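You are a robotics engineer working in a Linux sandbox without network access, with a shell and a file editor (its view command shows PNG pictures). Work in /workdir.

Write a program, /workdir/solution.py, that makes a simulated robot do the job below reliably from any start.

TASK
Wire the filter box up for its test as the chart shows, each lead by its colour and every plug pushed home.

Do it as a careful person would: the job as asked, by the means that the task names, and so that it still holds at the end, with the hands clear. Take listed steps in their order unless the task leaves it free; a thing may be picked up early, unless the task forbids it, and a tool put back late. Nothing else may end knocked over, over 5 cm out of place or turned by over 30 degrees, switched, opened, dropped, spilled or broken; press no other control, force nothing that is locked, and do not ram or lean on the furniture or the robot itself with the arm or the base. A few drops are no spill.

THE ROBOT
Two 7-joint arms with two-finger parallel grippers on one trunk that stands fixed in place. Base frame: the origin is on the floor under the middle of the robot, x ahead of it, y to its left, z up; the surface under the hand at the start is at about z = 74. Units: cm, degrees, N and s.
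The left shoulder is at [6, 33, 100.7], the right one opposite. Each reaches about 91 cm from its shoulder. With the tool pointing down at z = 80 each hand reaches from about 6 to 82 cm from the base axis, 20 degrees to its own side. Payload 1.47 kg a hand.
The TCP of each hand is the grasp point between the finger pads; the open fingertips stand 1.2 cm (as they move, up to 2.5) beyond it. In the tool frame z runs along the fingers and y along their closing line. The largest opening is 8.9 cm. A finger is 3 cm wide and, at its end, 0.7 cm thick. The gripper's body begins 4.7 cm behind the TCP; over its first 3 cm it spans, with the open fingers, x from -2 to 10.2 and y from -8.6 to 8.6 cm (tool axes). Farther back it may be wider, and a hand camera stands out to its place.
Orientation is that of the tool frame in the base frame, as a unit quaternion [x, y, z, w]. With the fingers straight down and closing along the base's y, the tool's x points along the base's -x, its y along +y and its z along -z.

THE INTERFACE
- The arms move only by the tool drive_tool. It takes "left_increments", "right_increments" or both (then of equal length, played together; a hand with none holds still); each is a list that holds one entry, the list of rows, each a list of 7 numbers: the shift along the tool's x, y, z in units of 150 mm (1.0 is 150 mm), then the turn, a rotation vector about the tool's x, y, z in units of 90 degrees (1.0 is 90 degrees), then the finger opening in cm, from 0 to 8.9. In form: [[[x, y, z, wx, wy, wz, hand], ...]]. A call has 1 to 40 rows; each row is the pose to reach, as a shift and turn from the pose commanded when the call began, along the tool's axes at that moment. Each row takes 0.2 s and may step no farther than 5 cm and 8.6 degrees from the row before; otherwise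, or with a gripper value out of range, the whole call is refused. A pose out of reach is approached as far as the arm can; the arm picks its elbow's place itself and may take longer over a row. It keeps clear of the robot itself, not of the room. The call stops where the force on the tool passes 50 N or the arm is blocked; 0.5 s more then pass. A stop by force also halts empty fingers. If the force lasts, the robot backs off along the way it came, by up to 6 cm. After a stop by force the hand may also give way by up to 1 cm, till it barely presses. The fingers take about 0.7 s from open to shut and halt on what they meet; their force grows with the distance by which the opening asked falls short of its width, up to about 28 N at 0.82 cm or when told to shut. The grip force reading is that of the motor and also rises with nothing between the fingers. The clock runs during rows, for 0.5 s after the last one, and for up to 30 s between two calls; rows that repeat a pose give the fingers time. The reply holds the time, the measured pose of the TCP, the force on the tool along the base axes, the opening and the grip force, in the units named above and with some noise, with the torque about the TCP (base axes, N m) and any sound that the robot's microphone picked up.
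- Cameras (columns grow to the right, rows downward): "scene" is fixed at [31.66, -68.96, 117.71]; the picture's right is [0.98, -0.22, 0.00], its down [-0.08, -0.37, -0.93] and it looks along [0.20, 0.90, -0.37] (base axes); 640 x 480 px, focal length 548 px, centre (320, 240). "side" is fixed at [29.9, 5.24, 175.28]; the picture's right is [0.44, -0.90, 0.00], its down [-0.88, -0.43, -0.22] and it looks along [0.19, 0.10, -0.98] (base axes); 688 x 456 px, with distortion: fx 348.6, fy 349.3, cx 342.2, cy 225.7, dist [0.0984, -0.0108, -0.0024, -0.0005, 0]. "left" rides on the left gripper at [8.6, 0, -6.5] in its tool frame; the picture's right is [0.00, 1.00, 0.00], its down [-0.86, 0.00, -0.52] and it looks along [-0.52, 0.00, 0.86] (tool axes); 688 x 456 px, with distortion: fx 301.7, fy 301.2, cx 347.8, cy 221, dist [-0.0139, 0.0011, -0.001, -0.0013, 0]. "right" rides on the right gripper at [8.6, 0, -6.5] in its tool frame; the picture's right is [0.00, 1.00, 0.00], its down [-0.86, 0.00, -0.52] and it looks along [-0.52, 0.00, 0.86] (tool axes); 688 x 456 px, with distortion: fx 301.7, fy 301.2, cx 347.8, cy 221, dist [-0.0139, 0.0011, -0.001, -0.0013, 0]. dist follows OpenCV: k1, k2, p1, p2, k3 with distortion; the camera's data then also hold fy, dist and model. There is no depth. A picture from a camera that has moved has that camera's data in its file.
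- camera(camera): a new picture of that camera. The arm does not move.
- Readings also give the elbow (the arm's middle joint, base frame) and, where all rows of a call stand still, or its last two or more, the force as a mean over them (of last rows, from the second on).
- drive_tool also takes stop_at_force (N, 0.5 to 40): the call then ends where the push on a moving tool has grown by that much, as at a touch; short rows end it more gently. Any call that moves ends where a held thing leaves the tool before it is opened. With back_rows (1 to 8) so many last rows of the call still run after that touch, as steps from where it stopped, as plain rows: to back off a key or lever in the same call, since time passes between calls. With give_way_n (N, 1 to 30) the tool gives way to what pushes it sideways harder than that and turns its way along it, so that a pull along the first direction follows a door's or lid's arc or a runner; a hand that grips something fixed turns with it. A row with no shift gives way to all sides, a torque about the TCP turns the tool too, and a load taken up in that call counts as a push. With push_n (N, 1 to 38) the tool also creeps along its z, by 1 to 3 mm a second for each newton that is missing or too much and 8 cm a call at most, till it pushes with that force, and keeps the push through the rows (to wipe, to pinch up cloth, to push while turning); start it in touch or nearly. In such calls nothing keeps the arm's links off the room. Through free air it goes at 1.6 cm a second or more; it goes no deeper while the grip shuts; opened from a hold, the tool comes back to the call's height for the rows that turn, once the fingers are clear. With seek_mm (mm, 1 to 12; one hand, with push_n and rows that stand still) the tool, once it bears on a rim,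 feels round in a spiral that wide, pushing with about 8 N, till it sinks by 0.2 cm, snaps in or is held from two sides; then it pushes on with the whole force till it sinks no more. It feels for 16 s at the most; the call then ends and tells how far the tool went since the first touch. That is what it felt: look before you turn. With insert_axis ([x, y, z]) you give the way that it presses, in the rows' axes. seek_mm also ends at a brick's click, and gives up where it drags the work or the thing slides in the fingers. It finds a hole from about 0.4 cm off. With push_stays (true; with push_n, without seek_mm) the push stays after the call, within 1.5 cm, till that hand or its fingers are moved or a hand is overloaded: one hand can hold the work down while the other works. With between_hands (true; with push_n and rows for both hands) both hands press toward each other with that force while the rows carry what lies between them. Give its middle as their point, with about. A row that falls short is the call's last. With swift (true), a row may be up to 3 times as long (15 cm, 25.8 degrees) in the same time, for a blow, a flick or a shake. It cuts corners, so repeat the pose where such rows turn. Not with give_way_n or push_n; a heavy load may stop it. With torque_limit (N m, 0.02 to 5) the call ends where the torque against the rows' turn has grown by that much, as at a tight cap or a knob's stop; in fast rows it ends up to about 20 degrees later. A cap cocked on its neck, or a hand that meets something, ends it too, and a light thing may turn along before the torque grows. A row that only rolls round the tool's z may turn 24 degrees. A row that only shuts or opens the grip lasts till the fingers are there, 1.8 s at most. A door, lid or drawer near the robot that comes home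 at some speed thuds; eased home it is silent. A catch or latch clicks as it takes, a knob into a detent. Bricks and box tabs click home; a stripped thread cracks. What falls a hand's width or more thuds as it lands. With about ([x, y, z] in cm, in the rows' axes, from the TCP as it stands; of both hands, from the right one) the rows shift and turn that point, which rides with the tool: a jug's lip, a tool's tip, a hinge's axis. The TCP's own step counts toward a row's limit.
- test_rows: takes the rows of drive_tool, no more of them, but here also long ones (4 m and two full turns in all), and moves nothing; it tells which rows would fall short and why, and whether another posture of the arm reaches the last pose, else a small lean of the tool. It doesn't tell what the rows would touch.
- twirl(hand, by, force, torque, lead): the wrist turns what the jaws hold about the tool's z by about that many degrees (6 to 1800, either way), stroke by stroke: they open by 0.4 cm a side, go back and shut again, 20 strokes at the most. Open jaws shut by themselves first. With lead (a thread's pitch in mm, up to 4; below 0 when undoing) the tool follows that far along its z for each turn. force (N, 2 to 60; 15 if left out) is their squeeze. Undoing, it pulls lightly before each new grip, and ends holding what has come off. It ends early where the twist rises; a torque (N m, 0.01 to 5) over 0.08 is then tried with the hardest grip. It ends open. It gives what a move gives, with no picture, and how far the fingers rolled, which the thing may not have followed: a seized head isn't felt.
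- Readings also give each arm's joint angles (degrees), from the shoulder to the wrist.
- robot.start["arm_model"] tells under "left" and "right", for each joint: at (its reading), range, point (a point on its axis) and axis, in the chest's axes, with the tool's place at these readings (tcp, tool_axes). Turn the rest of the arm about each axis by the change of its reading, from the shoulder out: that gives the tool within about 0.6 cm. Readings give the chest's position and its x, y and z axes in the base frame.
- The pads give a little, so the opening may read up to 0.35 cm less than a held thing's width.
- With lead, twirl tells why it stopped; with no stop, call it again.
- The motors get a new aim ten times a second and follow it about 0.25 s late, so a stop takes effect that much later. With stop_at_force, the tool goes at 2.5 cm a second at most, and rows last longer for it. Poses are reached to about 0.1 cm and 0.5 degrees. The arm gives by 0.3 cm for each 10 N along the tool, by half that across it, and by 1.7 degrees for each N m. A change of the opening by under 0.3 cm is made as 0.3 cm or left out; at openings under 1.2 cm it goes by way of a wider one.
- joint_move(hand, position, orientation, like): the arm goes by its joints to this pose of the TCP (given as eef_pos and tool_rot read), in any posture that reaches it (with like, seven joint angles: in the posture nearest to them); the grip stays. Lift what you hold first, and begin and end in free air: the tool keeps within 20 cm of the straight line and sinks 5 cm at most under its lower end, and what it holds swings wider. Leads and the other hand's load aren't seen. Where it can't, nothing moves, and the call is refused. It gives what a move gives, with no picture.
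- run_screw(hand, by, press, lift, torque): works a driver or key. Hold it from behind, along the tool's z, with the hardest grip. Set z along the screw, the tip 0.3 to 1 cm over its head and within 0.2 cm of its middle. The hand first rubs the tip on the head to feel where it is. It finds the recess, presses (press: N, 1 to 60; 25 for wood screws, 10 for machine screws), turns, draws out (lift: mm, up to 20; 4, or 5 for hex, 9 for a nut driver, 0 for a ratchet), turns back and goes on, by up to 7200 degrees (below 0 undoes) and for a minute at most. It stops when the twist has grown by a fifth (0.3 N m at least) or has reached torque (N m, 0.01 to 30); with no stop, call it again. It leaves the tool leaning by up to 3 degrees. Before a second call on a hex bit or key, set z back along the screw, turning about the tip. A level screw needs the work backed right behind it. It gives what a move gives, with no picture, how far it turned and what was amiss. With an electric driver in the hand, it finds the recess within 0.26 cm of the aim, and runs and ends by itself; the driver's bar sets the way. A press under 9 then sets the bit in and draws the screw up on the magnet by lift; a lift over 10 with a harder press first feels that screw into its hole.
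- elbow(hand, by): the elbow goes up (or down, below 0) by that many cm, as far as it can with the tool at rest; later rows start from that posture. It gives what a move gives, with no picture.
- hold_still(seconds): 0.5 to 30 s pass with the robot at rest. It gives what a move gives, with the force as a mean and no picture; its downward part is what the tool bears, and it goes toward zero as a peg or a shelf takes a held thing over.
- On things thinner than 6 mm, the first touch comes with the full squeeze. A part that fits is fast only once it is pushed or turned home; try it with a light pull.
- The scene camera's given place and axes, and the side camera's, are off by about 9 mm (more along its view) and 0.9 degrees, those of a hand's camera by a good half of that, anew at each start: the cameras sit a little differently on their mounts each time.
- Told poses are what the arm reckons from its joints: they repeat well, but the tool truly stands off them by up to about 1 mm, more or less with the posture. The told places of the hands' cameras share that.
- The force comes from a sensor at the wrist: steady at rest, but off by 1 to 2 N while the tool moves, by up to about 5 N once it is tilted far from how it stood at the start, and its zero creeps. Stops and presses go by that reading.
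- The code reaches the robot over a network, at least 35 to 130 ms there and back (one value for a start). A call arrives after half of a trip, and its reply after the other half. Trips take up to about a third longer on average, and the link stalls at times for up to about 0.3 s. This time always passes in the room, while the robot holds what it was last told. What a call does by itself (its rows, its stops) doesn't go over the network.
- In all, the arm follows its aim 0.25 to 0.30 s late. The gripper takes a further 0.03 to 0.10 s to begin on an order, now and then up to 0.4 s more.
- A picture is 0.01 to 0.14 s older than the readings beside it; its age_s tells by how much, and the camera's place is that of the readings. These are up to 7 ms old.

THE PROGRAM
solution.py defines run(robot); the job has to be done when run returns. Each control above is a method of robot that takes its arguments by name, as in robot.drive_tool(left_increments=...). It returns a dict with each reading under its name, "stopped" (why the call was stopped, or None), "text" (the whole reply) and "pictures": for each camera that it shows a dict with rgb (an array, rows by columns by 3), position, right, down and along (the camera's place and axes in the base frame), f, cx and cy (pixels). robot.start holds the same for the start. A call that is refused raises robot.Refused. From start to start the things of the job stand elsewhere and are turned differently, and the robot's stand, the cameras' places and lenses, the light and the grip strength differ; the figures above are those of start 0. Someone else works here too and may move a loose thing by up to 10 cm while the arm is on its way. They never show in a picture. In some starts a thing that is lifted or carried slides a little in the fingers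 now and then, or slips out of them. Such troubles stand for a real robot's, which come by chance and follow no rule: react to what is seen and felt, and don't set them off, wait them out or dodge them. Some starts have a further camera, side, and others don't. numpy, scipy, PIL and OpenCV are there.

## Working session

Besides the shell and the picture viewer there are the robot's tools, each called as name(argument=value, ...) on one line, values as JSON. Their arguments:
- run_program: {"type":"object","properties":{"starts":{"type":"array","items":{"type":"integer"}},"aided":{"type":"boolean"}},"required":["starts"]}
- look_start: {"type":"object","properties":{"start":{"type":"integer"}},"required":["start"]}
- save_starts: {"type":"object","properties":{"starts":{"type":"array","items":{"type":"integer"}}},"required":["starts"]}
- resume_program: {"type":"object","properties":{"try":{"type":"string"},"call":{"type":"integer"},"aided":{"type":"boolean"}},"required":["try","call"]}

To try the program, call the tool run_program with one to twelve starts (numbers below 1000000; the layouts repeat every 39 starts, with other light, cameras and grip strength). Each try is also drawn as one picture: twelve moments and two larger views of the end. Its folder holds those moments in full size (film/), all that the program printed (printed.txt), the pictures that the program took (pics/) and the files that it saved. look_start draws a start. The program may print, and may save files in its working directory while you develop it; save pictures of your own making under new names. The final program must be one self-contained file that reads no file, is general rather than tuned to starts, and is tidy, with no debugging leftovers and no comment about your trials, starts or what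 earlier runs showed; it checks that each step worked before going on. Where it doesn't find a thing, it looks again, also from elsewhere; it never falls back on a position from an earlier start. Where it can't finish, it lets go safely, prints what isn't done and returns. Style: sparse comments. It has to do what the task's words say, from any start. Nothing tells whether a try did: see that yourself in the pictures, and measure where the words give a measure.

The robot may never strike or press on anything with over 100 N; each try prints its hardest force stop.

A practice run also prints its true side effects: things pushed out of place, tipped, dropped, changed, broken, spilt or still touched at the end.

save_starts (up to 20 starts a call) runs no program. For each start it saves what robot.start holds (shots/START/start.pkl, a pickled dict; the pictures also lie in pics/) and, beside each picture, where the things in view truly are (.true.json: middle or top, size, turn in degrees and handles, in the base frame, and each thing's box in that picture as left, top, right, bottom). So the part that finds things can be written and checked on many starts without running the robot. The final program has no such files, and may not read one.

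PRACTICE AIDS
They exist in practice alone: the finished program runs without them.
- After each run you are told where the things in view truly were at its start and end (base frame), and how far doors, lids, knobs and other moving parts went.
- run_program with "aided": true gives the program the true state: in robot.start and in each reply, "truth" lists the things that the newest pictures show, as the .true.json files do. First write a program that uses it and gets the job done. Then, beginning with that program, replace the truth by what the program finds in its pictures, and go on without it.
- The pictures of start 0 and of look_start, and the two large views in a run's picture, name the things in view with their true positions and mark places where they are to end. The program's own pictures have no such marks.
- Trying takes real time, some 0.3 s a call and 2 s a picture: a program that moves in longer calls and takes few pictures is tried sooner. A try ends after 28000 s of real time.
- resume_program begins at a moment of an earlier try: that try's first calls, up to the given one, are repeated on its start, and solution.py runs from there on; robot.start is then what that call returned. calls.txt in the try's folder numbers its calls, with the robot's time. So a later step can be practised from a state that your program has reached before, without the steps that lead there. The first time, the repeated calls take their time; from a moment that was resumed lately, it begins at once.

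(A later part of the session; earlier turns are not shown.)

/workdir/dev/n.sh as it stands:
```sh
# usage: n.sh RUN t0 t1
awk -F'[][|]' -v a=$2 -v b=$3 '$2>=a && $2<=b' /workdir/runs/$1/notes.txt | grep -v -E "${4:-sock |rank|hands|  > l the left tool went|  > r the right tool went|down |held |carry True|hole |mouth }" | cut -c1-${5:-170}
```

run_program(starts=[402,417,11,9,397,395], aided=true)

```text
start 402: the program ran to its end; ended at 467 s after 272 calls; force stops 0; side effects: none; picture: runs/023_start402/film.png
truly, at the start (base frame, cm): red lead middle [41.0, 15.0, 74.3]; red plug middle [53.5, 16.9, 74.7], turned -98.0 degrees; red plug middle [52.5, 9.7, 74.7], turned -98.0 degrees; yellow lead middle [43.2, -4.1, 74.3]; yellow plug middle [55.6, -0.7, 74.7], turned -91.0 degrees; yellow plug middle [55.5, -7.9, 74.7], turned -91.0 degrees; green lead middle [43.4, -19.6, 74.3]; green plug middle [54.5, -13.1, 74.7], turned -75.0 degrees; green plug middle [56.3, -20.1, 74.7], turned -81.0 degrees; blue lead middle [41.3, -26.5, 74.4]; blue plug middle [54.1, -27.8, 74.7], turned -106.0 degrees; blue plug middle [52.1, -32.2, 74.7], turned -102.0 degrees; power unit middle [68.0, 16.5, 78.2], turned -90.0 degrees
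truly, at the end (base frame, cm): red lead middle [48.8, 12.3, 76.1]; red plug middle [60.7, 16.5, 78.2], turned -90.0 degrees; red plug middle [60.7, 8.7, 78.2], turned -90.0 degrees; yellow lead middle [48.9, -2.5, 76.0]; yellow plug middle [60.9, 3.9, 78.2], turned -90.0 degrees; yellow plug middle [60.9, -8.4, 78.2], turned -90.0 degrees; green lead middle [50.4, -14.5, 76.1]; green plug middle [60.9, -0.9, 78.2], turned -89.0 degrees; green plug middle [60.1, -28.9, 78.2], turned -95.0 degrees; blue lead middle [48.6, -26.2, 75.9]; blue plug middle [60.9, -19.6, 78.2], turned -90.0 degrees; blue plug middle [59.6, -35.8, 78.2], turned -95.0 degrees; signal generator middle [66.5, -33.4, 78.7], turned -95.0 degrees; filter box middle [68.1, 4.0, 77.7], turned -90.0 degrees; oscilloscope middle [67.6, -14.0, 80.7], turned -90.0 degrees; power unit middle [68.1, 16.5, 78.2], turned -90.0 degrees
END {'==': 8, 'drag ': 1, 'part ': 1, 'press gap': 7, 'regrip': 1, 'seek': 2}

start 417: the program ran to its end; ended at 507 s after 286 calls; force stops 0; side effects: none; picture: runs/023_start417/film.png
truly, at the start (base frame, cm): red lead middle [30.7, 27.6, 74.3]; red plug middle [43.1, 30.6, 74.7], turned -93.0 degrees; red plug middle [42.7, 23.4, 74.7], turned -93.0 degrees; yellow lead middle [32.8, 1.6, 74.4]; yellow plug middle [44.4, 7.1, 74.7], turned -82.0 degrees; yellow plug middle [45.7, 0.0, 74.7], turned -85.0 degrees; green lead middle [30.9, -3.1, 74.4]; green plug middle [43.2, -5.8, 74.7], turned -117.0 degrees; green plug middle [40.4, -12.0, 74.7], turned -117.0 degrees; blue lead middle [33.7, -19.7, 74.3]; blue plug middle [46.2, -16.6, 74.7], turned -92.0 degrees; blue plug middle [45.9, -23.8, 74.7], turned -92.0 degrees;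 signal generator middle [57.5, -22.5, 78.7], turned -90.0 degrees; oscilloscope middle [57.5, -4.0, 80.7], turned -90.0 degrees; filter box middle [58.0, 14.0, 77.7], turned -90.0 degrees; power unit middle [55.2, 27.7, 78.2], turned -82.0 degrees
truly, at the end (base frame, cm): red lead middle [37.6, 20.6, 76.3]; red plug middle [47.9, 26.6, 78.3], turned -82.0 degrees; red plug middle [50.7, 18.8, 78.2], turned -90.0 degrees; yellow lead middle [40.3, 3.6, 76.3]; yellow plug middle [50.9, 14.0, 78.2], turned -90.0 degrees; yellow plug middle [50.8, 1.6, 78.2], turned -90.0 degrees; green lead middle [41.0, -3.4, 76.3]; green plug middle [50.9, 9.2, 78.2], turned -90.0 degrees; green plug middle [50.8, -18.5, 78.2], turned -91.0 degrees; blue lead middle [39.0, -17.7, 76.1]; blue plug middle [50.8, -9.6, 78.2], turned -90.0 degrees; blue plug middle [50.8, -25.5, 78.2], turned -90.0 degrees; power unit middle [55.3, 27.7, 78.2], turned -82.0 degrees; signal generator middle [57.6, -22.5, 78.7], turned -90.0 degrees; filter box middle [58.1, 14.0, 77.7], turned -90.0 degrees; oscilloscope middle [57.6, -4.0, 80.7], turned -90.0 degrees
END {'==': 9, 'drag ': 3, 'part ': 1, 'press gap': 7, 'regrip': 3, 'seek': 2}

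start 11: the program ran to its end; ended at 483 s after 284 calls; force stops 0; side effects: none; picture: runs/023_start11/film.png
truly, at the start (base frame, cm): red lead middle [36.1, 16.4, 74.4]; red plug middle [49.0, 19.1, 74.7], turned -94.0 degrees; red plug middle [47.5, 12.3, 74.7], turned -91.0 degrees; yellow lead middle [33.3, 8.1, 74.4]; yellow plug middle [45.4, 8.1, 74.7], turned -108.0 degrees; yellow plug middle [45.0, 1.4, 74.7], turned -104.0 degrees; green lead middle [32.3, -23.2, 74.3]; green plug middle [40.8, -13.4, 74.7], turned -57.0 degrees; green plug middle [44.7, -19.5, 74.7], turned -57.0 degrees; blue lead middle [38.1, -36.4, 74.3]; blue plug middle [49.7, -30.7, 74.7], turned -80.0 degrees; blue plug middle [50.9, -37.8, 74.7], turned -80.0 degrees; power unit middle [63.0, 16.5, 78.2], turned -90.0 degrees; oscilloscope middle [62.5, -14.0, 80.7], turned -90.0 degrees; filter box middle [63.0, 4.0, 77.7], turned -90.0 degrees; signal generator middle [62.5, -32.5, 78.7], turned -90.0 degrees
truly, at the end (base frame, cm): red lead middle [44.2, 10.0, 76.2]; red plug middle [55.6, 16.5, 78.2], turned -89.0 degrees; red plug middle [55.7, 8.8, 78.2], turned -90.0 degrees; yellow lead middle [44.0, -0.8, 75.9]; yellow plug middle [55.9, 4.0, 78.2], turned -90.0 degrees; yellow plug middle [55.8, -8.4, 78.2], turned -90.0 degrees; green lead middle [45.8, -14.6, 76.1]; green plug middle [55.9, -0.8, 78.2], turned -90.0 degrees; green plug middle [55.9, -28.4, 78.2], turned -90.0 degrees; blue lead middle [44.0, -27.7, 76.0]; blue plug middle [55.8, -19.6, 78.2], turned -90.0 degrees; blue plug middle [55.8, -35.5, 78.2], turned -90.0 degrees; signal generator middle [62.6, -32.5, 78.7], turned -90.0 degrees; filter box middle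 [63.1, 4.0, 77.7], turned -90.0 degrees; oscilloscope middle [62.6, -14.0, 80.7], turned -90.0 degrees; power unit middle [63.0, 16.5, 78.2], turned -90.0 degrees
END {'==': 8, 'drag ': 1, 'part ': 1, 'press gap': 7, 'regrip': 1, 'seek': 2}

start 9: the program ran to its end; ended at 583 s after 331 calls; force stops 0; side effects: none; picture: runs/023_start9/film.png
truly, at the start (base frame, cm): red lead middle [37.0, 29.0, 74.3]; red plug middle [48.9, 33.5, 74.7], turned -86.0 degrees; red plug middle [49.4, 26.4, 74.7], turned -86.0 degrees; yellow lead middle [32.2, 13.0, 74.4]; yellow plug middle [43.1, 20.7, 74.7], turned -69.0 degrees; yellow plug middle [44.5, 13.9, 74.7], turned -70.0 degrees; green lead middle [34.0, 5.5, 74.4]; green plug middle [46.7, 7.5, 74.7], turned -97.0 degrees; green plug middle [45.9, 0.3, 74.7], turned -99.0 degrees; blue lead middle [24.9, -10.3, 74.0]; blue plug middle [37.7, -10.3, 74.7], turned -106.0 degrees; blue plug middle [35.7, -17.2, 74.7], turned -106.0 degrees; oscilloscope middle [62.6, 1.0, 80.7], turned -90.0 degrees; signal generator middle [62.5, -17.5, 78.7], turned -90.0 degrees; power unit middle [60.9, 33.5, 78.2], turned -77.0 degrees; filter box middle [63.0, 19.0, 77.7], turned -90.0 degrees
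truly, at the end (base frame, cm): red lead middle [42.9, 26.3, 76.2]; red plug middle [53.7, 31.7, 78.3], turned -77.0 degrees; red plug middle [55.7, 23.8, 78.2], turned -90.0 degrees; yellow lead middle [43.9, 12.0, 76.1]; yellow plug middle [55.9, 19.0, 78.2], turned -90.0 degrees; yellow plug middle [55.8, 6.6, 78.2], turned -90.0 degrees; green lead middle [49.2, 1.0, 77.0]; green plug middle [55.9, 14.2, 78.2], turned -90.0 degrees; green plug middle [55.9, -13.5, 78.2], turned -90.0 degrees; blue lead middle [44.8, -14.6, 79.5]; blue plug middle [55.8, -4.6, 78.2], turned -90.0 degrees; blue plug middle [55.9, -20.5, 78.2], turned -90.0 degrees; power unit middle [61.0, 33.5, 78.2], turned -77.0 degrees; signal generator middle [62.6, -17.5, 78.7], turned -90.0 degrees; filter box middle [63.1, 19.0, 77.7], turned -90.0 degrees; oscilloscope middle [62.6, 1.0, 80.7], turned -90.0 degrees
END {'==': 9, 'drag ': 4, 'part ': 1, 'press gap': 7, 'no hole': 4, 'put back': 1, 'regrip': 4, 'seek': 2}

start 397: the program ran to its end; ended at 498 s after 272 calls; force stops 0; side effects: none; picture: runs/023_start397/film.png
truly, at the start (base frame, cm): red lead middle [35.3, 20.3, 74.3]; red plug middle [48.0, 20.0, 74.7], turned -108.0 degrees; red plug middle [45.8, 13.1, 74.7], turned -108.0 degrees; yellow lead middle [34.9, 6.8, 74.3]; yellow plug middle [47.5, 4.2, 74.7], turned -118.0 degrees; yellow plug middle [44.1, -2.2, 74.7], turned -118.0 degrees; green lead middle [33.7, -14.0, 74.4]; green plug middle [44.9, -8.0, 74.7], turned -78.0 degrees; green plug middle [46.6, -14.9, 74.7], turned -78.0 degrees; blue lead middle [30.7, -18.4, 74.4]; blue plug middle [43.6, -22.0, 74.7], turned -119.0 degrees; blue plug middle [39.0, -27.5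, 74.7], turned -119.0 degrees; signal generator middle [62.5, -27.5, 78.7], turned -90.0 degrees; oscilloscope middle [62.5, -9.0, 80.7], turned -90.0 degrees; filter box middle [63.0, 9.0, 77.7], turned -90.0 degrees; power unit middle [63.0, 21.5, 78.2], turned -90.0 degrees
truly, at the end (base frame, cm): red lead middle [43.8, 17.3, 76.1]; red plug middle [55.7, 21.5, 78.2], turned -90.0 degrees; red plug middle [55.7, 13.8, 78.2], turned -90.0 degrees; yellow lead middle [43.9, 2.6, 76.0]; yellow plug middle [55.9, 9.0, 78.2], turned -90.0 degrees; yellow plug middle [55.9, -3.4, 78.2], turned -90.0 degrees; green lead middle [45.7, -9.6, 76.5]; green plug middle [55.8, 4.2, 78.2], turned -90.0 degrees; green plug middle [55.9, -23.5, 78.2], turned -90.0 degrees; blue lead middle [44.0, -22.4, 76.0]; blue plug middle [55.9, -14.6, 78.2], turned -90.0 degrees; blue plug middle [55.8, -30.5, 78.2], turned -90.0 degrees; signal generator middle [62.6, -27.5, 78.7], turned -90.0 degrees; filter box middle [63.1, 9.0, 77.7], turned -90.0 degrees; oscilloscope middle [62.6, -9.0, 80.7], turned -90.0 degrees; power unit middle [63.1, 21.5, 78.2], turned -90.0 degrees
END {'==': 8, 'drag ': 1, 'press gap': 7, 'regrip': 1, 'seek': 2}

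start 395: the program ran to its end; ended at 464 s after 274 calls; force stops 1, the hardest at 50 N; side effects: none; picture: runs/023_start395/film.png
truly, at the start (base frame, cm): red lead middle [40.4, 12.9, 74.3]; red plug middle [51.2, 19.5, 74.7], turned -75.0 degrees; red plug middle [53.0, 12.6, 74.7], turned -75.0 degrees; yellow lead middle [41.9, -11.1, 74.4]; yellow plug middle [50.5, -2.0, 74.7], turned -64.0 degrees; yellow plug middle [54.9, -8.0, 74.7], turned -62.0 degrees; green lead middle [34.4, -13.0, 74.3]; green plug middle [46.9, -10.7, 74.7], turned -95.0 degrees; green plug middle [46.6, -17.7, 74.7], turned -94.0 degrees; blue lead middle [37.0, -26.1, 74.3]; blue plug middle [49.7, -24.1, 74.7], turned -97.0 degrees; blue plug middle [48.9, -31.2, 74.7], turned -97.0 degrees; power unit middle [67.6, 17.1, 78.2], turned -90.0 degrees; filter box middle [68.0, 4.0, 77.7], turned -90.0 degrees; oscilloscope middle [67.5, -14.0, 80.7], turned -90.0 degrees; signal generator middle [67.5, -32.5, 78.7], turned -90.0 degrees
truly, at the end (base frame, cm): red lead middle [48.6, 12.5, 76.1]; red plug middle [60.3, 17.1, 78.2], turned -91.0 degrees; red plug middle [60.7, 8.8, 78.2], turned -90.0 degrees; yellow lead middle [48.9, -2.4, 76.0]; yellow plug middle [60.9, 4.0, 78.2], turned -90.0 degrees; yellow plug middle [60.9, -8.4, 78.2], turned -91.0 degrees; green lead middle [50.7, -14.6, 76.5]; green plug middle [60.9, -0.8, 78.2], turned -90.0 degrees; green plug middle [60.9, -28.4, 78.2], turned -90.0 degrees; blue lead middle [49.0, -27.4, 76.0]; blue plug middle [60.8, -19.6, 78.2], turned -90.0 degrees; blue plug middle [60.8, -35.5, 78.2], turned -90.0 degrees; signal generator middle [67.6, -32.5, 78.7], turned -90.0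 degrees; filter box middle [68.1, 4.0, 77.7], turned -90.0 degrees; oscilloscope middle [67.6, -14.0, 80.7], turned -90.0 degrees; power unit middle [67.7, 17.1, 78.2], turned -90.0 degrees
END {'==': 8, 'drag ': 1, 'press gap': 7, 'regrip': 1, 'seek': 1}
```

```bash
cd /workdir; grep -n -B8 -A6 -E "  > [lr] (stopped|.*force)" runs/023_start395/notes.txt | grep -v "tool went" | cut -c1-260 | head -60; echo; bash dev/n.sh 023_start9 50 480 'rank|hands|  > l the left tool went|  > r the right tool went|sock|mouth|travel|down' 150
```

```text
105-[230|37] hands [(0.9, 'left'), (0.4, 'right')]
106-[230|37] == ('filter', 'IN') green [48.2 -9.1 74.7] -16 right ('filter', 'IN')
107-[230|37] travel left [47. 33. 96.] as is 1.6 best 1.4 [  14.92  -14.88  -13.93  134.35   -5.5    55.31 -165.75]
108-[236|38] loose g(48,-9,-15) g(48,-18,-4) b(50,-33,-44)
109-[236|38] hover [48.15 -9.21 74.74] y-15 p0.0 m0.92 err [ 0.04 -0.2   0.04] 0 tilt 90
110-[242|40] solid [48.22 -9.18 74.57] y-14 p-2.5 m0.88 err [ 0.1  -0.15 -0.13] 0 tilt 90
111-[242|40] grip c2.4 turn -25 open 4.5 behind 3.8 screened 0 firm 0
112-[247|40] down [-0.03  0.   -0.07] [0.1 0.2 0. ]
113:[249|40]   > r stopped in row 2 (right hand): the force on the tool passed its limit at 50 N (the readings are from after the stop); the commanded pose is now the measured one
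114-[253|40] drag [6.1 5.1 0. ] 0.2 [ 0.1 -0.2  0.1]
115-[255|41] regrip 3.9 1.1 [54.59 -4.38 74.74] y-16 p0.0 m0.86 err [-0.02 -0.18  0.04] -1 tilt 90
116-[258|42] shut w1.40 [-1.94 -0.03  3.03] [54.59 -4.7  74.7 ] y-24 p-1.6 m0.81 err [ 0.04 -0.08  0.  ] 0 tilt 90
117-[264|42] carry True [ 0.4 -0.2 -0.1] 1.4
118-[264|43] held [ 0.   -0.01  0.  ] [57.09 -0.82 78.22] y0 p0.1 m0.78 err [-0.01 -0.02  0.02] 0 tilt 92
119-[264|43] hole -0.10 -0.07 score 0.95

[50|17] loose r(50,34,5) r(51,26,5) y(44,21,20) y(46,14,20) g(47,0,-8) g(48,7,-7) b(39,-11,-16) b(37,-18,-16)
[50|17] cross [25.9  7.9] yellow 1.00 101 green 0.00 114
[50|17] cross [33.4  9.1] green 1.00 74 yellow 0.00 63
[50|17] crossed ('filter', 'IN') ('scope', 'CH A') True
[50|17] == ('generator', 'SYNC') blue [ 37.  -17.7  74.7] -17 right ('generator', 'SYNC')
[54|18] loose r(50,34,5) r(51,26,5) y(44,21,20) y(46,14,20) g(47,0,-8) g(48,7,-7) b(37,-18,-15) b(39,-11,-15)
[54|18] hover [ 37.02 -17.66  74.71] y-15 p0.0 m0.93 err [ 0.2  -0.08  0.01] 0 tilt 90
[54|18] grip c0.0 turn 0 open 2.8 behind 1.9 screened 0 firm 1
[61|19] shut w1.40 [-1.84 -0.07  2.94] [ 37.1  -17.65  74.63] y-15 p-0.6 m0.90 err [ 0.27 -0.08 -0.07] 0 tilt 90
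[71|19] carry True [ 0.5 -0.2  0.5] 1.4
[71|20] held [-0.    0.05 -0.01] [ 51.96 -20.55  78.26] y0 p0.3 m0.88 err [ 0.25 -0.07 -0.04] 0 tilt 91
[71|20] hole -0.01 0.01 score 0.95
[80|20] push 1.69 [ 0.29 -0.01 -0.07] [-3.  -1.1 -0.5] heard: snap
[89|21] loose r(50,34,5) r(51,26,5) y(44,21,20) y(46,14,20) g(48,7,-6) g(47,0,-7) b(41,-7,57)
[89|21] == ('scope', 'TRIG') blue [40.6 -6.9 74.7] 58 right ('scope', 'TRIG')
[94|22] loose r(50,34,5) r(51,26,5) y(44,21,20) y(46,14,20) g(48,7,-6) g(47,0,-7) b(41,-7,57)
[94|22] hover [40.68 -6.8  74.71] y57 p0.0 m0.92 err [0.09 0.01 0.01] 0 tilt 90
[94|22] grip c0.0 turn 0 open 2.8 behind 1.9 screened 0 firm 1
[100|23] shut w1.40 [-1.86  0.02  2.85] [40.61 -6.8  74.66] y57 p-1.9 m0.88 err [ 0.11  0.01 -0.04] 0 tilt 90
[109|23] carry True [0.3 0.1 0.6] 1.4
[109|24] held [-0.01 -0.03 -0.05] [51.93 -4.64 78.2 ] y0 p2.1 m0.87 err [ 0.13 -0.06  0.1 ] 0 tilt 94
[109|24] hole 0.02 0.05 score 0.96
[117|24] push 1.53 [0.13 0.01 0.04] [-2.2  0.3  0. ] heard: snap
[126|25] loose r(51,26,5) r(50,34,5) y(44,21,21) y(46,14,21) g(48,7,-6) g(47,0,-7)
[126|25] == ('filter', 'IN') green [48.   7.3 74.7] -6 left ('filter', 'IN')
[133|26] loose r(51,26,5) r(50,34,5) y(45,14,20) y(44,21,21) g(48,7,-6) g(47,0,-7)
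[133|26] hover [47.85  7.25 74.71] y-6 p0.0 m0.92 err [-0.03 -0.11  0.01] 0 tilt 90
[133|26] grip c0.0 turn 0 open 2.8 behind 1.9 screened 0 firm 1
[140|27] shut w1.40 [-1.89 -0.12  2.74] [47.8   6.96 74.79] y-6 p-1.6 m0.88 err [-0.08 -0.12  0.09] 0 tilt 90
[148|27] carry True [-0.4  0.2 -0.1] 1.4
[148|28] held [0.02 0.1  0.07] [51.96 14.3  78.16] y0 p-0.3 m0.88 err [-0.04  0.    0.06] 0 tilt 92
[148|28] hole 0.09 0.03 score 0.96
[156|28] push 1.44 [ 0.04 -0.03 -0.05] [ 3.4 -2.1 -2.4] heard: snap
[165|29] loose r(50,34,5) r(51,27,5) y(44,21,21) y(46,14,19) g(47,0,-10)
[165|29] == ('scope', 'CH A') yellow [45.6 14.3 74.7] 20 left ('scope', 'CH A')
[169|30] loose r(50,34,5) r(51,27,5) y(46,14,20) y(44,21,21) g(47,0,-10)
[169|30] hover [45.58 14.28 74.71] y20 p0.0 m0.92 err [-0.05 -0.01  0.01] 0 tilt 90
[176|32] solid [45.53 14.24 74.7 ] y20 p-2.3 m0.89 err [-0.12 -0.03 -0.  ] 0 tilt 90
[176|32] grip c2.7 turn 0 open 4.5 behind 1.9 screened 1 firm 0
[185|32] part [ 0.02 -0.03  1.18] [-0.1  0.1  0.1]
[193|32] drag [ 4.  -7.   0.2] 0.2 [0.2 0.7 0. ]
[196|32] TRUTH lead green lead [ 2.5 -4.3 -0.1]
[196|33] regrip 2.0 -0.1 [49.64  7.33 74.71] y17 p0.0 m0.92 err [-0.01 -0.02  0.01] 0 tilt 90
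[198|34] shut w1.40 [-1.9  -0.03  3.11] [49.85  7.32 74.64] y17 p-2.5 m0.56 err [-0.01 -0.05 -0.06] 0 tilt 90
[203|34] carry True [-0.1 -0.4  0. ] 1.4
[203|34] TRUTH lead green lead [ 4.4 -2.1  1.4]
[203|35] held [-0.02  0.05 -0.05] [52.    6.53 78.16] y0 p0.6 m0.61 err [-0.    0.01  0.06] 0 tilt 92
[203|35] no hole
[208|35] carry True [ 0.3  0.9 -1.8] 1.4
[208|35] TRUTH lead green lead [2.6 1.4 5.6]
[208|36] high look
[208|36] box scope [56.96  0.97 78.21] -0.1 err [-0.09 -0.03] -0.1
[212|36] carry True [ 0.  -0.6  0.1] 1.4
[212|36] TRUTH lead green lead [-0.8  0.6 -5.2]
[212|37] held [ 0.02 -0.09  0.07] [52.06  6.47 78.17] y0 p-0.3 m0.63 err [ 0.06 -0.03 -0.03] 0 tilt 92
[212|37] no hole
[217|37] carry True [ 0.2  0.7 -1.5] 1.4
[217|37] TRUTH lead green lead [ 0.7 -0.5  5.1]
[217|38] high look
[217|38] box scope [56.94  0.95 78.21] 0.1 err [-0.11 -0.05] 0.1
[221|38] carry True [ 0.1 -0.4  0.4] 1.4
[221|38] TRUTH lead green lead [-0.1  0.5 -5.1]
[221|39] held [-0.01  0.05 -0.05] [51.92  6.61 78.28] y0 p-0.4 m0.55 err [ 0.02  0.01 -0.02] 0 tilt 92
[221|39] no hole
[226|39] carry True [-0.1  0.9 -1.4] 1.4
[226|39] TRUTH lead green lead [ 0.1 -0.5  5. ]
[226|40] high look
[226|40] box scope [56.95  0.98 78.21] -0.1 err [-0.1  -0.02] -0.1
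[231|40] carry True [-0.1 -0.3  0.1] 1.4
[231|40] TRUTH lead green lead [-0.5  0.6 -5. ]
[231|41] held [-0.   -0.06 -0.  ] [51.97  6.52 78.22] y0 p0.3 m0.61 err [-0.03 -0.08  0.02] 0 tilt 93
[231|41] no hole
[235|41] carry True [ 0.1  0.6 -1.3] 1.4
[235|41] TRUTH lead green lead [ 0.5 -0.5  5. ]
[235|42] high look
[235|42] box scope [56.98  0.97 78.21] 0.2 err [-0.07 -0.03] 0.2
[240|42] carry True [-0.1 -0.3  0. ] 1.4
[242|42] put back [-0.05 -0.11  0.03]
[245|42] NOT YET ('scope', 'CH A')
[253|42] TRUTH lead green lead [-3.8  1.3 -4.6]
[253|43] loose r(50,34,5) r(51,27,5) y(44,22,44) y(49,3,6) g(54,-8,-47)
[253|43] == ('supply', '9V') red [50.2 33.8 74.7] 6 left ('supply', '9V')
[257|44] loose r(50,34,4) r(51,27,5) y(44,22,44) y(49,3,6) g(54,-8,-47)
[257|44] hover [50.31 33.62 74.71] y4 p0.0 m0.94 err [0.01 0.02 0.01] 0 tilt 90
[257|44] grip c0.0 turn 0 open 2.8 behind 1.9 screened 0 firm 1
[265|45] shut w1.40 [-1.86 -0.04  2.84] [50.24 33.59 74.76] y4 p-1.6 m0.87 err [-0.06 -0.    0.06] 0 tilt 90
[270|45] carry True [-0.3 -0.2  0.3] 1.4
[270|46] held [0.01 0.04 0.04] [50.18 30.93 78.19] y13 p0.1 m0.86 err [-0.08  0.01  0.09] 0 tilt 92
[270|46] hole 0.15 0.06 score 0.87
[280|46] seek 1.22 [ 0.22 -0.11  0.22] [ 0.6 -1.1 -0.7] heard: snap
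[290|47] loose r(51,27,10) y(44,22,45) y(49,3,6) g(54,-8,-47)
[290|47] == ('filter', '9V') red [50.9 26.5 74.7] 11 left ('filter', '9V')
[294|48] loose r(51,27,12) y(44,22,45) y(49,3,6) g(54,-8,-47)
[294|48] hover [50.93 26.58 74.71] y12 p0.0 m0.93 err [-0.04 -0.    0.01] 0 tilt 90
[294|48] grip c0.0 turn 0 open 2.8 behind 1.9 screened 0 firm 1
[300|49] shut w1.40 [-1.87 -0.03  2.82] [50.85 26.61 74.76] y12 p-1.2 m0.88 err [-0.01 -0.01  0.06] 0 tilt 91
[306|49] carry True [-0.1 -0.3  0.3] 1.4
[306|50] held [-0.    0.04 -0.01] [52.05 23.74 78.25] y0 p1.5 m0.85 err [-0.05 -0.06  0.15] 0 tilt 94
[306|50] hole 0.06 0.04 score 0.87
[314|50] seek 1.16 [0.16 0.04 0.22] [-0.5 -0.7 -0.3] heard: snap
[324|51] loose y(44,22,45) y(49,3,5) g(54,-8,-49)
[324|51] == ('scope', 'CH A') yellow [49.2  3.4 74.7] 6 left ('scope', 'CH A')
[327|52] loose y(49,3,6) y(44,22,45) g(54,-8,-49)
[327|52] hover [49.14  3.44 74.71] y6 p0.0 m0.93 err [-0.05  0.    0.01] 0 tilt 90
[336|54] solid [49.08  3.45 74.68] y6 p-2.6 m0.92 err [-0.11  0.01 -0.02] 0 tilt 90
[336|54] grip c0.1 turn 0 open 2.4 behind 1.9 screened 0 firm 1
[346|54] drag [0.5 3.  2.1] 2.2 [-0.1 -0.4  0.1]
[349|55] regrip 2.2 0.1 [49.92  6.47 74.71] y7 p0.0 m0.90 err [ 0.23 -0.    0.01] 0 tilt 88
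[351|56] shut w1.40 [-1.84  0.01  3.  ] [49.88  6.52 74.65] y7 p-2.3 m0.88 err [ 0.2   0.05 -0.05] 0 tilt 89
[356|56] carry True [-0.3 -0.6  0.1] 1.4
[356|57] held [-0.   -0.   -0.01] [52.    6.59 78.16] y0 p0.0 m0.85 err [ 0.2  -0.01 -0.04] 0 tilt 91
[356|57] hole 0.05 0.07 score 0.96
[365|57] push 1.64 [ 0.24 -0.06 -0.05] [-1.2 -1.6  0.5] heard: snap
[374|57] TRUTH lead green lead [2.2 0.2 0.7]
[374|58] loose y(44,22,45) g(53,-8,-56)
[374|58] == ('generator', 'OUT') green [53.3 -8.2 74.7] -56 right ('generator', 'OUT')
[380|59] loose y(44,22,45) g(53,-8,-56)
[380|59] hover [53.4  -8.44 74.71] y-56 p0.0 m0.84 err [0.17 0.29 0.01] 10 tilt 90
[388|61] solid [53.4  -8.39 74.57] y-56 p-2.8 m0.88 err [ 0.12  0.31 -0.13] 10 tilt 90
[388|61] grip c2.5 turn -12 open 2.8 behind 6.3 screened 0 firm 0
[400|61] drag [-4.  -7.   0.1] 0.2 [-0.2  0.3  0.3]
[402|61] TRUTH lead blue lead [ 1.1 -2.4  0.2]
[402|62] regrip 6.7 0.9 [ 49.2  -15.93  74.71] y-65 p0.0 m0.75 err [ 0.61  0.17 -0.09] 3 tilt 90
[407|62] TRUTH lead blue lead [ 1.8 -1.7  0.2]
[407|63] shut w1.40 [-2.4  -0.03  3.18] [ 49.44 -16.47  74.66] y-65 p-1.6 m0.84 err [ 0.27 -0.06 -0.04] 0 tilt 90
[413|63] carry True [-0.5 -0.4  0.7] 1.4
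[413|63] TRUTH lead blue lead [1.9 0.6 4. ]
[413|64] held [0.   0.04 0.01] [ 52.22 -13.61  78.17] y0 p0.9 m0.87 err [ 0.22 -0.01 -0.03] 0 tilt 91
[413|64] hole -0.28 0.02 score 0.91
[421|64] push 1.65 [ 0.25  0.02 -0.03] [-1.   0.  -0.2] heard: snap
[430|64] TRUTH lead blue lead [-4.1  1.7 -1.1]
[430|65] loose y(44,22,45)
[430|65] == ('filter', 'OUT') yellow [44.  21.6 74.7] 46 left ('filter', 'OUT')
[433|66] loose y(44,22,45)
[433|66] hover [44.08 21.58 74.71] y45 p0.0 m0.94 err [-0.03  0.07  0.01] 0 tilt 90
[442|68] solid [44.03 21.57 74.68] y46 p-2.6 m0.90 err [-0.06  0.1  -0.02] 1 tilt 90
[442|68] grip c1.4 turn 0 open 2.4 behind 2.7 screened 0 firm 0
[452|68] drag [ 3.5 -2.8  0. ] 0.2 [ 0.  -0.1  0.4]
[454|69] regrip 2.9 0.0 [47.59 18.9  74.71] y45 p0.0 m0.93 err [-0.    0.05  0.01] 0 tilt 90
[457|70] shut w1.40 [-1.89  0.04  2.94] [47.61 18.92 74.68] y46 p-1.0 m0.86 err [ 0.03  0.06 -0.02] 0 tilt 90
[463|70] carry True [-0.2 -0.2  0. ] 1.4
[463|71] held [ 0.01 -0.04  0.02] [52.02 18.85 78.19] y0 p-0.4 m0.88 err [ 0.12 -0.05 -0.01] 0 tilt 91
[463|71] hole 0.04 0.02 score 0.95
[472|71] push 1.59 [ 0.19 -0.02 -0.04] [-3.8  0.6  0.4] heard: snap
```

View /workdir/runs/023_start9/film.png

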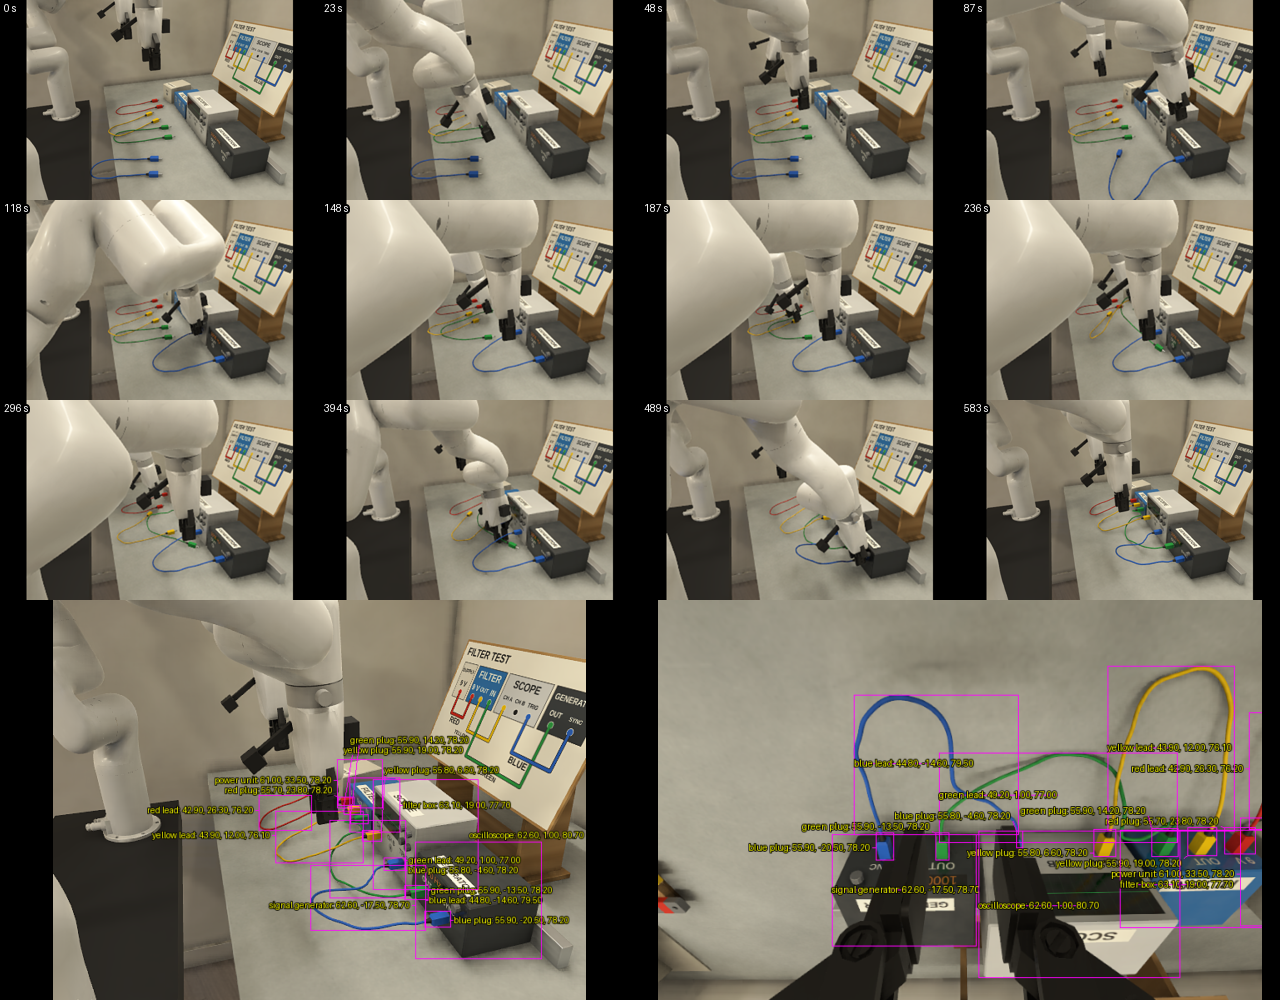

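```bash
cd /workdir && wc -l src/* && cat src/a_head.py src/e_arm.py
```

```text
   46 src/a_head.py
  113 src/b_view.py
  175 src/c_box.py
  146 src/d_plug.py
   55 src/dz_lead.py
  231 src/e_arm.py
  110 src/f_grip.py
  695 src/g_job.py
 1571 total
"""Wire the filter box for its test, as the chart on the bench shows. Units: cm, degrees, N."""
import itertools
from collections import Counter, namedtuple

import cv2
import numpy as np
from scipy.ndimage import gaussian_filter1d
from scipy.optimize import least_squares
from scipy.sparse import csr_matrix
from scipy.sparse.csgraph import dijkstra
from scipy.spatial.transform import Rotation

# Sockets are given by their offset to the left of the panel's middle; shades are of panel, ring and hole.
Kind = namedtuple('Kind', 'width height sockets shades')
KINDS = {
    'supply': Kind(8, 8.5, {'9V': 0.0}, (0.55, 0.38, 0.12)),
    'filter': Kind(15, 7.5, {'9V': 4.8, 'OUT': 0.0, 'IN': -4.8}, (0.08, 0.42, 0.12)),
    'scope': Kind(19, 13.5, {'CH A': 5.6, 'CH B': 0.0, 'TRIG': -5.6}, (0.45, 0.38, 0.10)),
    'generator': Kind(16, 9.5, {'OUT': 4.0, 'SYNC': -3.0}, (0.18, 0.42, 0.10)),
}
HUES = {'red': 3, 'yellow': 48, 'green': 133, 'blue': 222}
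BENCH_GUESS = 74.0
BOX_DEPTH = 12.0
SOCKET_HEIGHT = 4.2
RING_RADIUS = 0.85
PLUG_HALF = 0.7
UP = np.array([0.0, 0.0, 1.0])


def heading(yaw):
    return np.array([np.cos(np.radians(yaw)), np.sin(np.radians(yaw)), 0.0])


def frame(yaw, pitch=0.0, roll=0.0):
    """Axes with x along the heading, raised by pitch."""
    return Rotation.from_euler('ZYX', [yaw, -pitch, roll], degrees=True).as_matrix()


def wrap(angle):
    return (angle + 180.0) % 360.0 - 180.0


def pin_length(colour):
    return 1.0 if colour == 'red' else 1.4


# ---------------------------------------------------------------- arms

Pose = namedtuple('Pose', 'position axes')
FINGER_REACH = 2.45
TILT = 15.0
TRAVEL_HEIGHT = 22.0


class Trouble(Exception):
    pass


def tool_axes(yaw, tilt=TILT, roll=0.0):
    """Fingers down and closing across the heading, their tips swung forward by tilt."""
    return frame(yaw, tilt, roll) * [-1, 1, -1]


def tip_pose(tip, axes):
    return Pose(tip - FINGER_REACH * axes[:, 2], axes)


def shifted(pose, by):
    return Pose(pose.position + by, pose.axes)


def raised(pose, z):
    return shifted(pose, max(z - pose.position[2], 0) * UP)


def between(poses, step, turn):
    """The poses after the first, joined by short straight steps."""
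    steps = []
    for a, b in zip(poses, poses[1:]):
        twist = Rotation.from_matrix(a.axes.T @ b.axes).as_rotvec()
        count = int(max(np.linalg.norm(b.position - a.position) / step, np.degrees(np.linalg.norm(twist)) / turn)) + 1
        for share in np.arange(1, count + 1) / count:
            steps.append(Pose(a.position + share * (b.position - a.position),
                              a.axes @ Rotation.from_rotvec(share * twist).as_matrix()))
    return steps


class Arm:
    """Predicts, for many postures at once, how an arm follows a path with the least joint motion."""

    def __init__(self, model, chest, chest_axes, side):
        self.zero, self.limits = np.array(model['at']), np.array(model['range']).T
        self.axis = np.array(model['axis']) @ chest_axes
        self.axis /= np.linalg.norm(self.axis, axis=1, keepdims=True)
        self.point = np.array(model['point']) @ chest_axes + chest
        self.tool = Pose(np.array(model['tcp']) @ chest_axes + chest, (np.array(model['tool_axes']) @ chest_axes).T)
        self.side = side
        self.elbow_room = np.inf

    def forward(self, joints):
        turn, shift = np.tile(np.eye(3), (len(joints), 1, 1)), np.zeros((len(joints), 3))
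        axes, points = [], []
        for axis, point, angle in zip(self.axis, self.point, np.radians(joints - self.zero).T):
            axes.append(turn @ axis)
            points.append(turn @ point + shift)
            turn = turn @ Rotation.from_rotvec(angle[:, None] * axis).as_matrix()
            shift = points[-1] - turn @ point
        return turn @ self.tool.position + shift, turn @ self.tool.axes, np.stack(axes, 1), np.stack(points, 1)

    def approach(self, joints, pose, rounds, limited=True):
        for k in range(rounds + 1):
            position, turn, axes, points = self.forward(joints)
            miss = np.c_[(pose.position - position) / 100,
                         Rotation.from_matrix(pose.axes @ turn.transpose(0, 2, 1)).as_rotvec()]
            if k == rounds:
                return joints, np.linalg.norm(miss * [100, 100, 100, 20, 20, 20], axis=1), points[:, 3]
            slopes = np.concatenate([np.cross(axes, position[:, None] - points) / 100, axes], 2)
            for _ in range(2):
                change = np.degrees(slopes @ np.linalg.solve(slopes.transpose(0, 2, 1) @ slopes + 1e-5 * np.eye(6),
                                                             miss[..., None]))[..., 0]
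                if limited:
                    slopes = slopes * (np.clip(joints + change, *self.limits) == joints + change)[..., None]
            joints = joints + change * np.minimum(1, 25 / (np.abs(change).max(1, keepdims=True) + 1e-9))
            if limited:
                joints = np.clip(joints, *self.limits)

    def strain(self, joints, elbow):
        """Zero for an easy posture; grows near joint limits and with the elbow low, far in or near the wall."""
        margin = np.minimum(joints - self.limits[0], self.limits[1] - joints).min(1)
        out = self.side * elbow[:, 1]
        return (np.maximum(15 - margin, 0) / 7 + np.maximum(out - self.elbow_room, 0) * 2
                + np.maximum(out - self.elbow_room + 5, 0) / 8 + np.maximum(14 - out, 0) / 3 + np.maximum(self.point[0, 2] + 18 - elbow[:, 2], 0) / 4)

    def path_cost(self, joints, poses):
        cost = np.zeros(len(joints))
        for pose in between(poses, 5.0, 12.0):
            joints, miss, elbow = self.approach(joints, pose, 3)
            cost = np.maximum(cost, self.strain(joints, elbow) + 100 * (miss > 0.3))
        return cost

    def clear_steps(self, joints, poses, slack):
        """How many of the poses the arm can surely pass with its elbow no more than slack beyond its room."""
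        joints = start = joints[None]
        limit = max(self.elbow_room + slack, self.side * self.forward(joints)[3][0, 3, 1])
        for count, pose in enumerate(poses if limit < np.inf else ()):
            joints, _, elbow = self.approach(joints, pose, 2)
            doubt = max(np.abs(joints - start).max() / 3 - 3, 0) if count else 0
            if self.side * elbow[0, 1] + doubt > limit:
                return count
        return len(poses)

    def postures(self, joints, pose):
        seeds = joints + np.arange(-150, 151, 10)[:, None] * np.array([1, 0, -0.8, 0, 0, 0, 0])
        found, miss, _ = self.approach(seeds, pose, 18, limited=False)
        found[:, ::2] = wrap(found[:, ::2])
        usable = (miss < 0.1) & np.all(np.clip(found, *self.limits) == found, 1) & (np.abs(found[:, 4]) < 100)
        return found[usable & (np.abs(found[:, 0]) < 115)]

    def best_posture(self, joints, poses):
        """The cost of a path from its best first posture, and that posture."""
        options = self.postures(joints, poses[0])
        if not len(options):
            return np.inf, None
        costs = self.path_cost(options, poses[:1] + poses) + np.abs(options - joints).max(1) / 600
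        for share in (0.25, 0.5, 0.75):
            elbow = self.forward(joints + share * (options - joints))[3][:, 3]
            room = max(self.elbow_room, self.side * self.forward(joints[None])[3][0, 3, 1])
            costs += np.maximum(self.side * elbow[:, 1] - room, 0)
        return costs.min(), options[costs.argmin()]


class Hand:
    def __init__(self, robot, name, readings):
        self.robot, self.name, self.readings = robot, name, readings
        self.side = 1 if name == 'left' else -1
        self.arm = Arm(robot.start['arm_model'][name], np.array(readings['chest position']),
                       np.array(readings['chest axes']), self.side)
        self.opening = min(self.width, 8.9)
        self.mount, self.white = np.zeros(6), None
        self.high = BENCH_GUESS + TRAVEL_HEIGHT
        self.heard = ''

    @property
    def pose(self):
        return Pose(np.array(self.readings[self.name + '_eef_pos'], float),
                    Rotation.from_quat(self.readings[self.name + '_tool_rot']).as_matrix())

    @property
    def joints(self):
        return np.array(self.readings[self.name + '_joint angles'], float)

    @property
    def force(self):
        return np.array(self.readings[self.name + '_ft_force'], float)

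    @property
    def width(self):
        return float(self.readings[self.name + '_grip_width'])

    def fingers(self):
        inner = self.width / 2 - 0.1
        return [block(*self.pose, (-1.6, 1.6), (side * inner, side * (inner + thick)), heights)
                for side in (-1, 1) for thick, heights in ((1.5, (-1.4, 2.55)), (2.6, (-2.6, -1.2)), (4.0, (-4.5, -2.6)))]

    def look(self):
        return View(self.robot.camera(camera=self.name)['pictures'][self.name], self.mount, self.white, self.fingers())

    def take(self, reply):
        self.readings.update(reply)
        self.heard += ' '.join(line for line in reply['text'].splitlines() if line.startswith('heard'))
        trace(self, reply)  #D
        return reply['stopped']

    def rows(self, poses):
        now = self.pose
        return [[*((pose.position - now.position) @ now.axes / 15).tolist(),
                 *(Rotation.from_matrix(now.axes.T @ pose.axes).as_rotvec(degrees=True) / 90).tolist(),
                 self.opening] for pose in poses]

    def drive(self, rows, **options):
        return self.take(self.robot.drive_tool(**{self.name + '_increments': [rows]}, **options))

    def stay(self, count, opening=None, **options):
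        self.opening = self.opening if opening is None else opening
        return self.drive([[0.0] * 6 + [self.opening]] * count, **options)

    def move(self, *poses, step=4.0, opening=None, **options):
        """Go through the poses in straight lines; tells whether the last was reached."""
        self.opening = self.opening if opening is None else opening
        steps = between([self.pose, *poses], step, 7.0)
        while steps:
            count = self.arm.clear_steps(self.joints, steps[:38], 1.5)
            if not count:
                note('swing', self.readings[self.name + '_elbow'], self.arm.elbow_room, self.joints)  #D
                self.take(self.robot.elbow(hand=self.name, by=25))
                count = self.arm.clear_steps(self.joints, steps[:38], 3.0)
                note('swung', self.readings[self.name + '_elbow'], count, len(steps))  #D
            if not count or self.drive(self.rows(steps[:count]), **options) or not self.near(steps[count - 1], 0.6):
                return False
            steps = steps[count:]
        return True

    def near(self, pose, within):
        now = self.pose
        return (np.linalg.norm(now.position - pose.position) < within
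                and Rotation.from_matrix(now.axes.T @ pose.axes).magnitude() < within / 10)

    def cost(self, poses):
        return self.arm.best_posture(self.joints, [raised(poses[0], self.high), *poses])[0]

    def travel(self, pose, then=(), opening=None, direct=False):
        """Go to a pose, over the top unless direct, in a posture that also suits the poses to follow."""
        lift, over = raised(self.pose, self.high), raised(pose, self.high)
        route = [pose] if direct else [lift, over, pose]
        as_it_is = self.arm.path_cost(self.joints[None], [self.pose, *route, *then])[0]
        if as_it_is > 0.8:
            cost, posture = self.arm.best_posture(self.joints, [over, pose, *then])
            note('travel', self.name, pose.position.round(), 'as is %.1f best %.1f' % (as_it_is, cost), posture)  #D
            if cost < as_it_is - 0.3:
                if not self.near(lift, 0.5):
                    self.move(lift, opening=opening)
                if self.pose.position[2] < self.high - 6:
                    return False
                try:
                    self.take(self.robot.joint_move(
                        hand=self.name, position=over.position.tolist(), like=posture.tolist(),
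                        orientation=Rotation.from_matrix(over.axes).as_quat().tolist()))
                    route = [over, pose]
                except self.robot.Refused:
                    note('joint_move refused')  #D
                    if as_it_is > 4:
                        return False
            elif as_it_is > 6:
                return False
        return self.move(*route, opening=opening)
```

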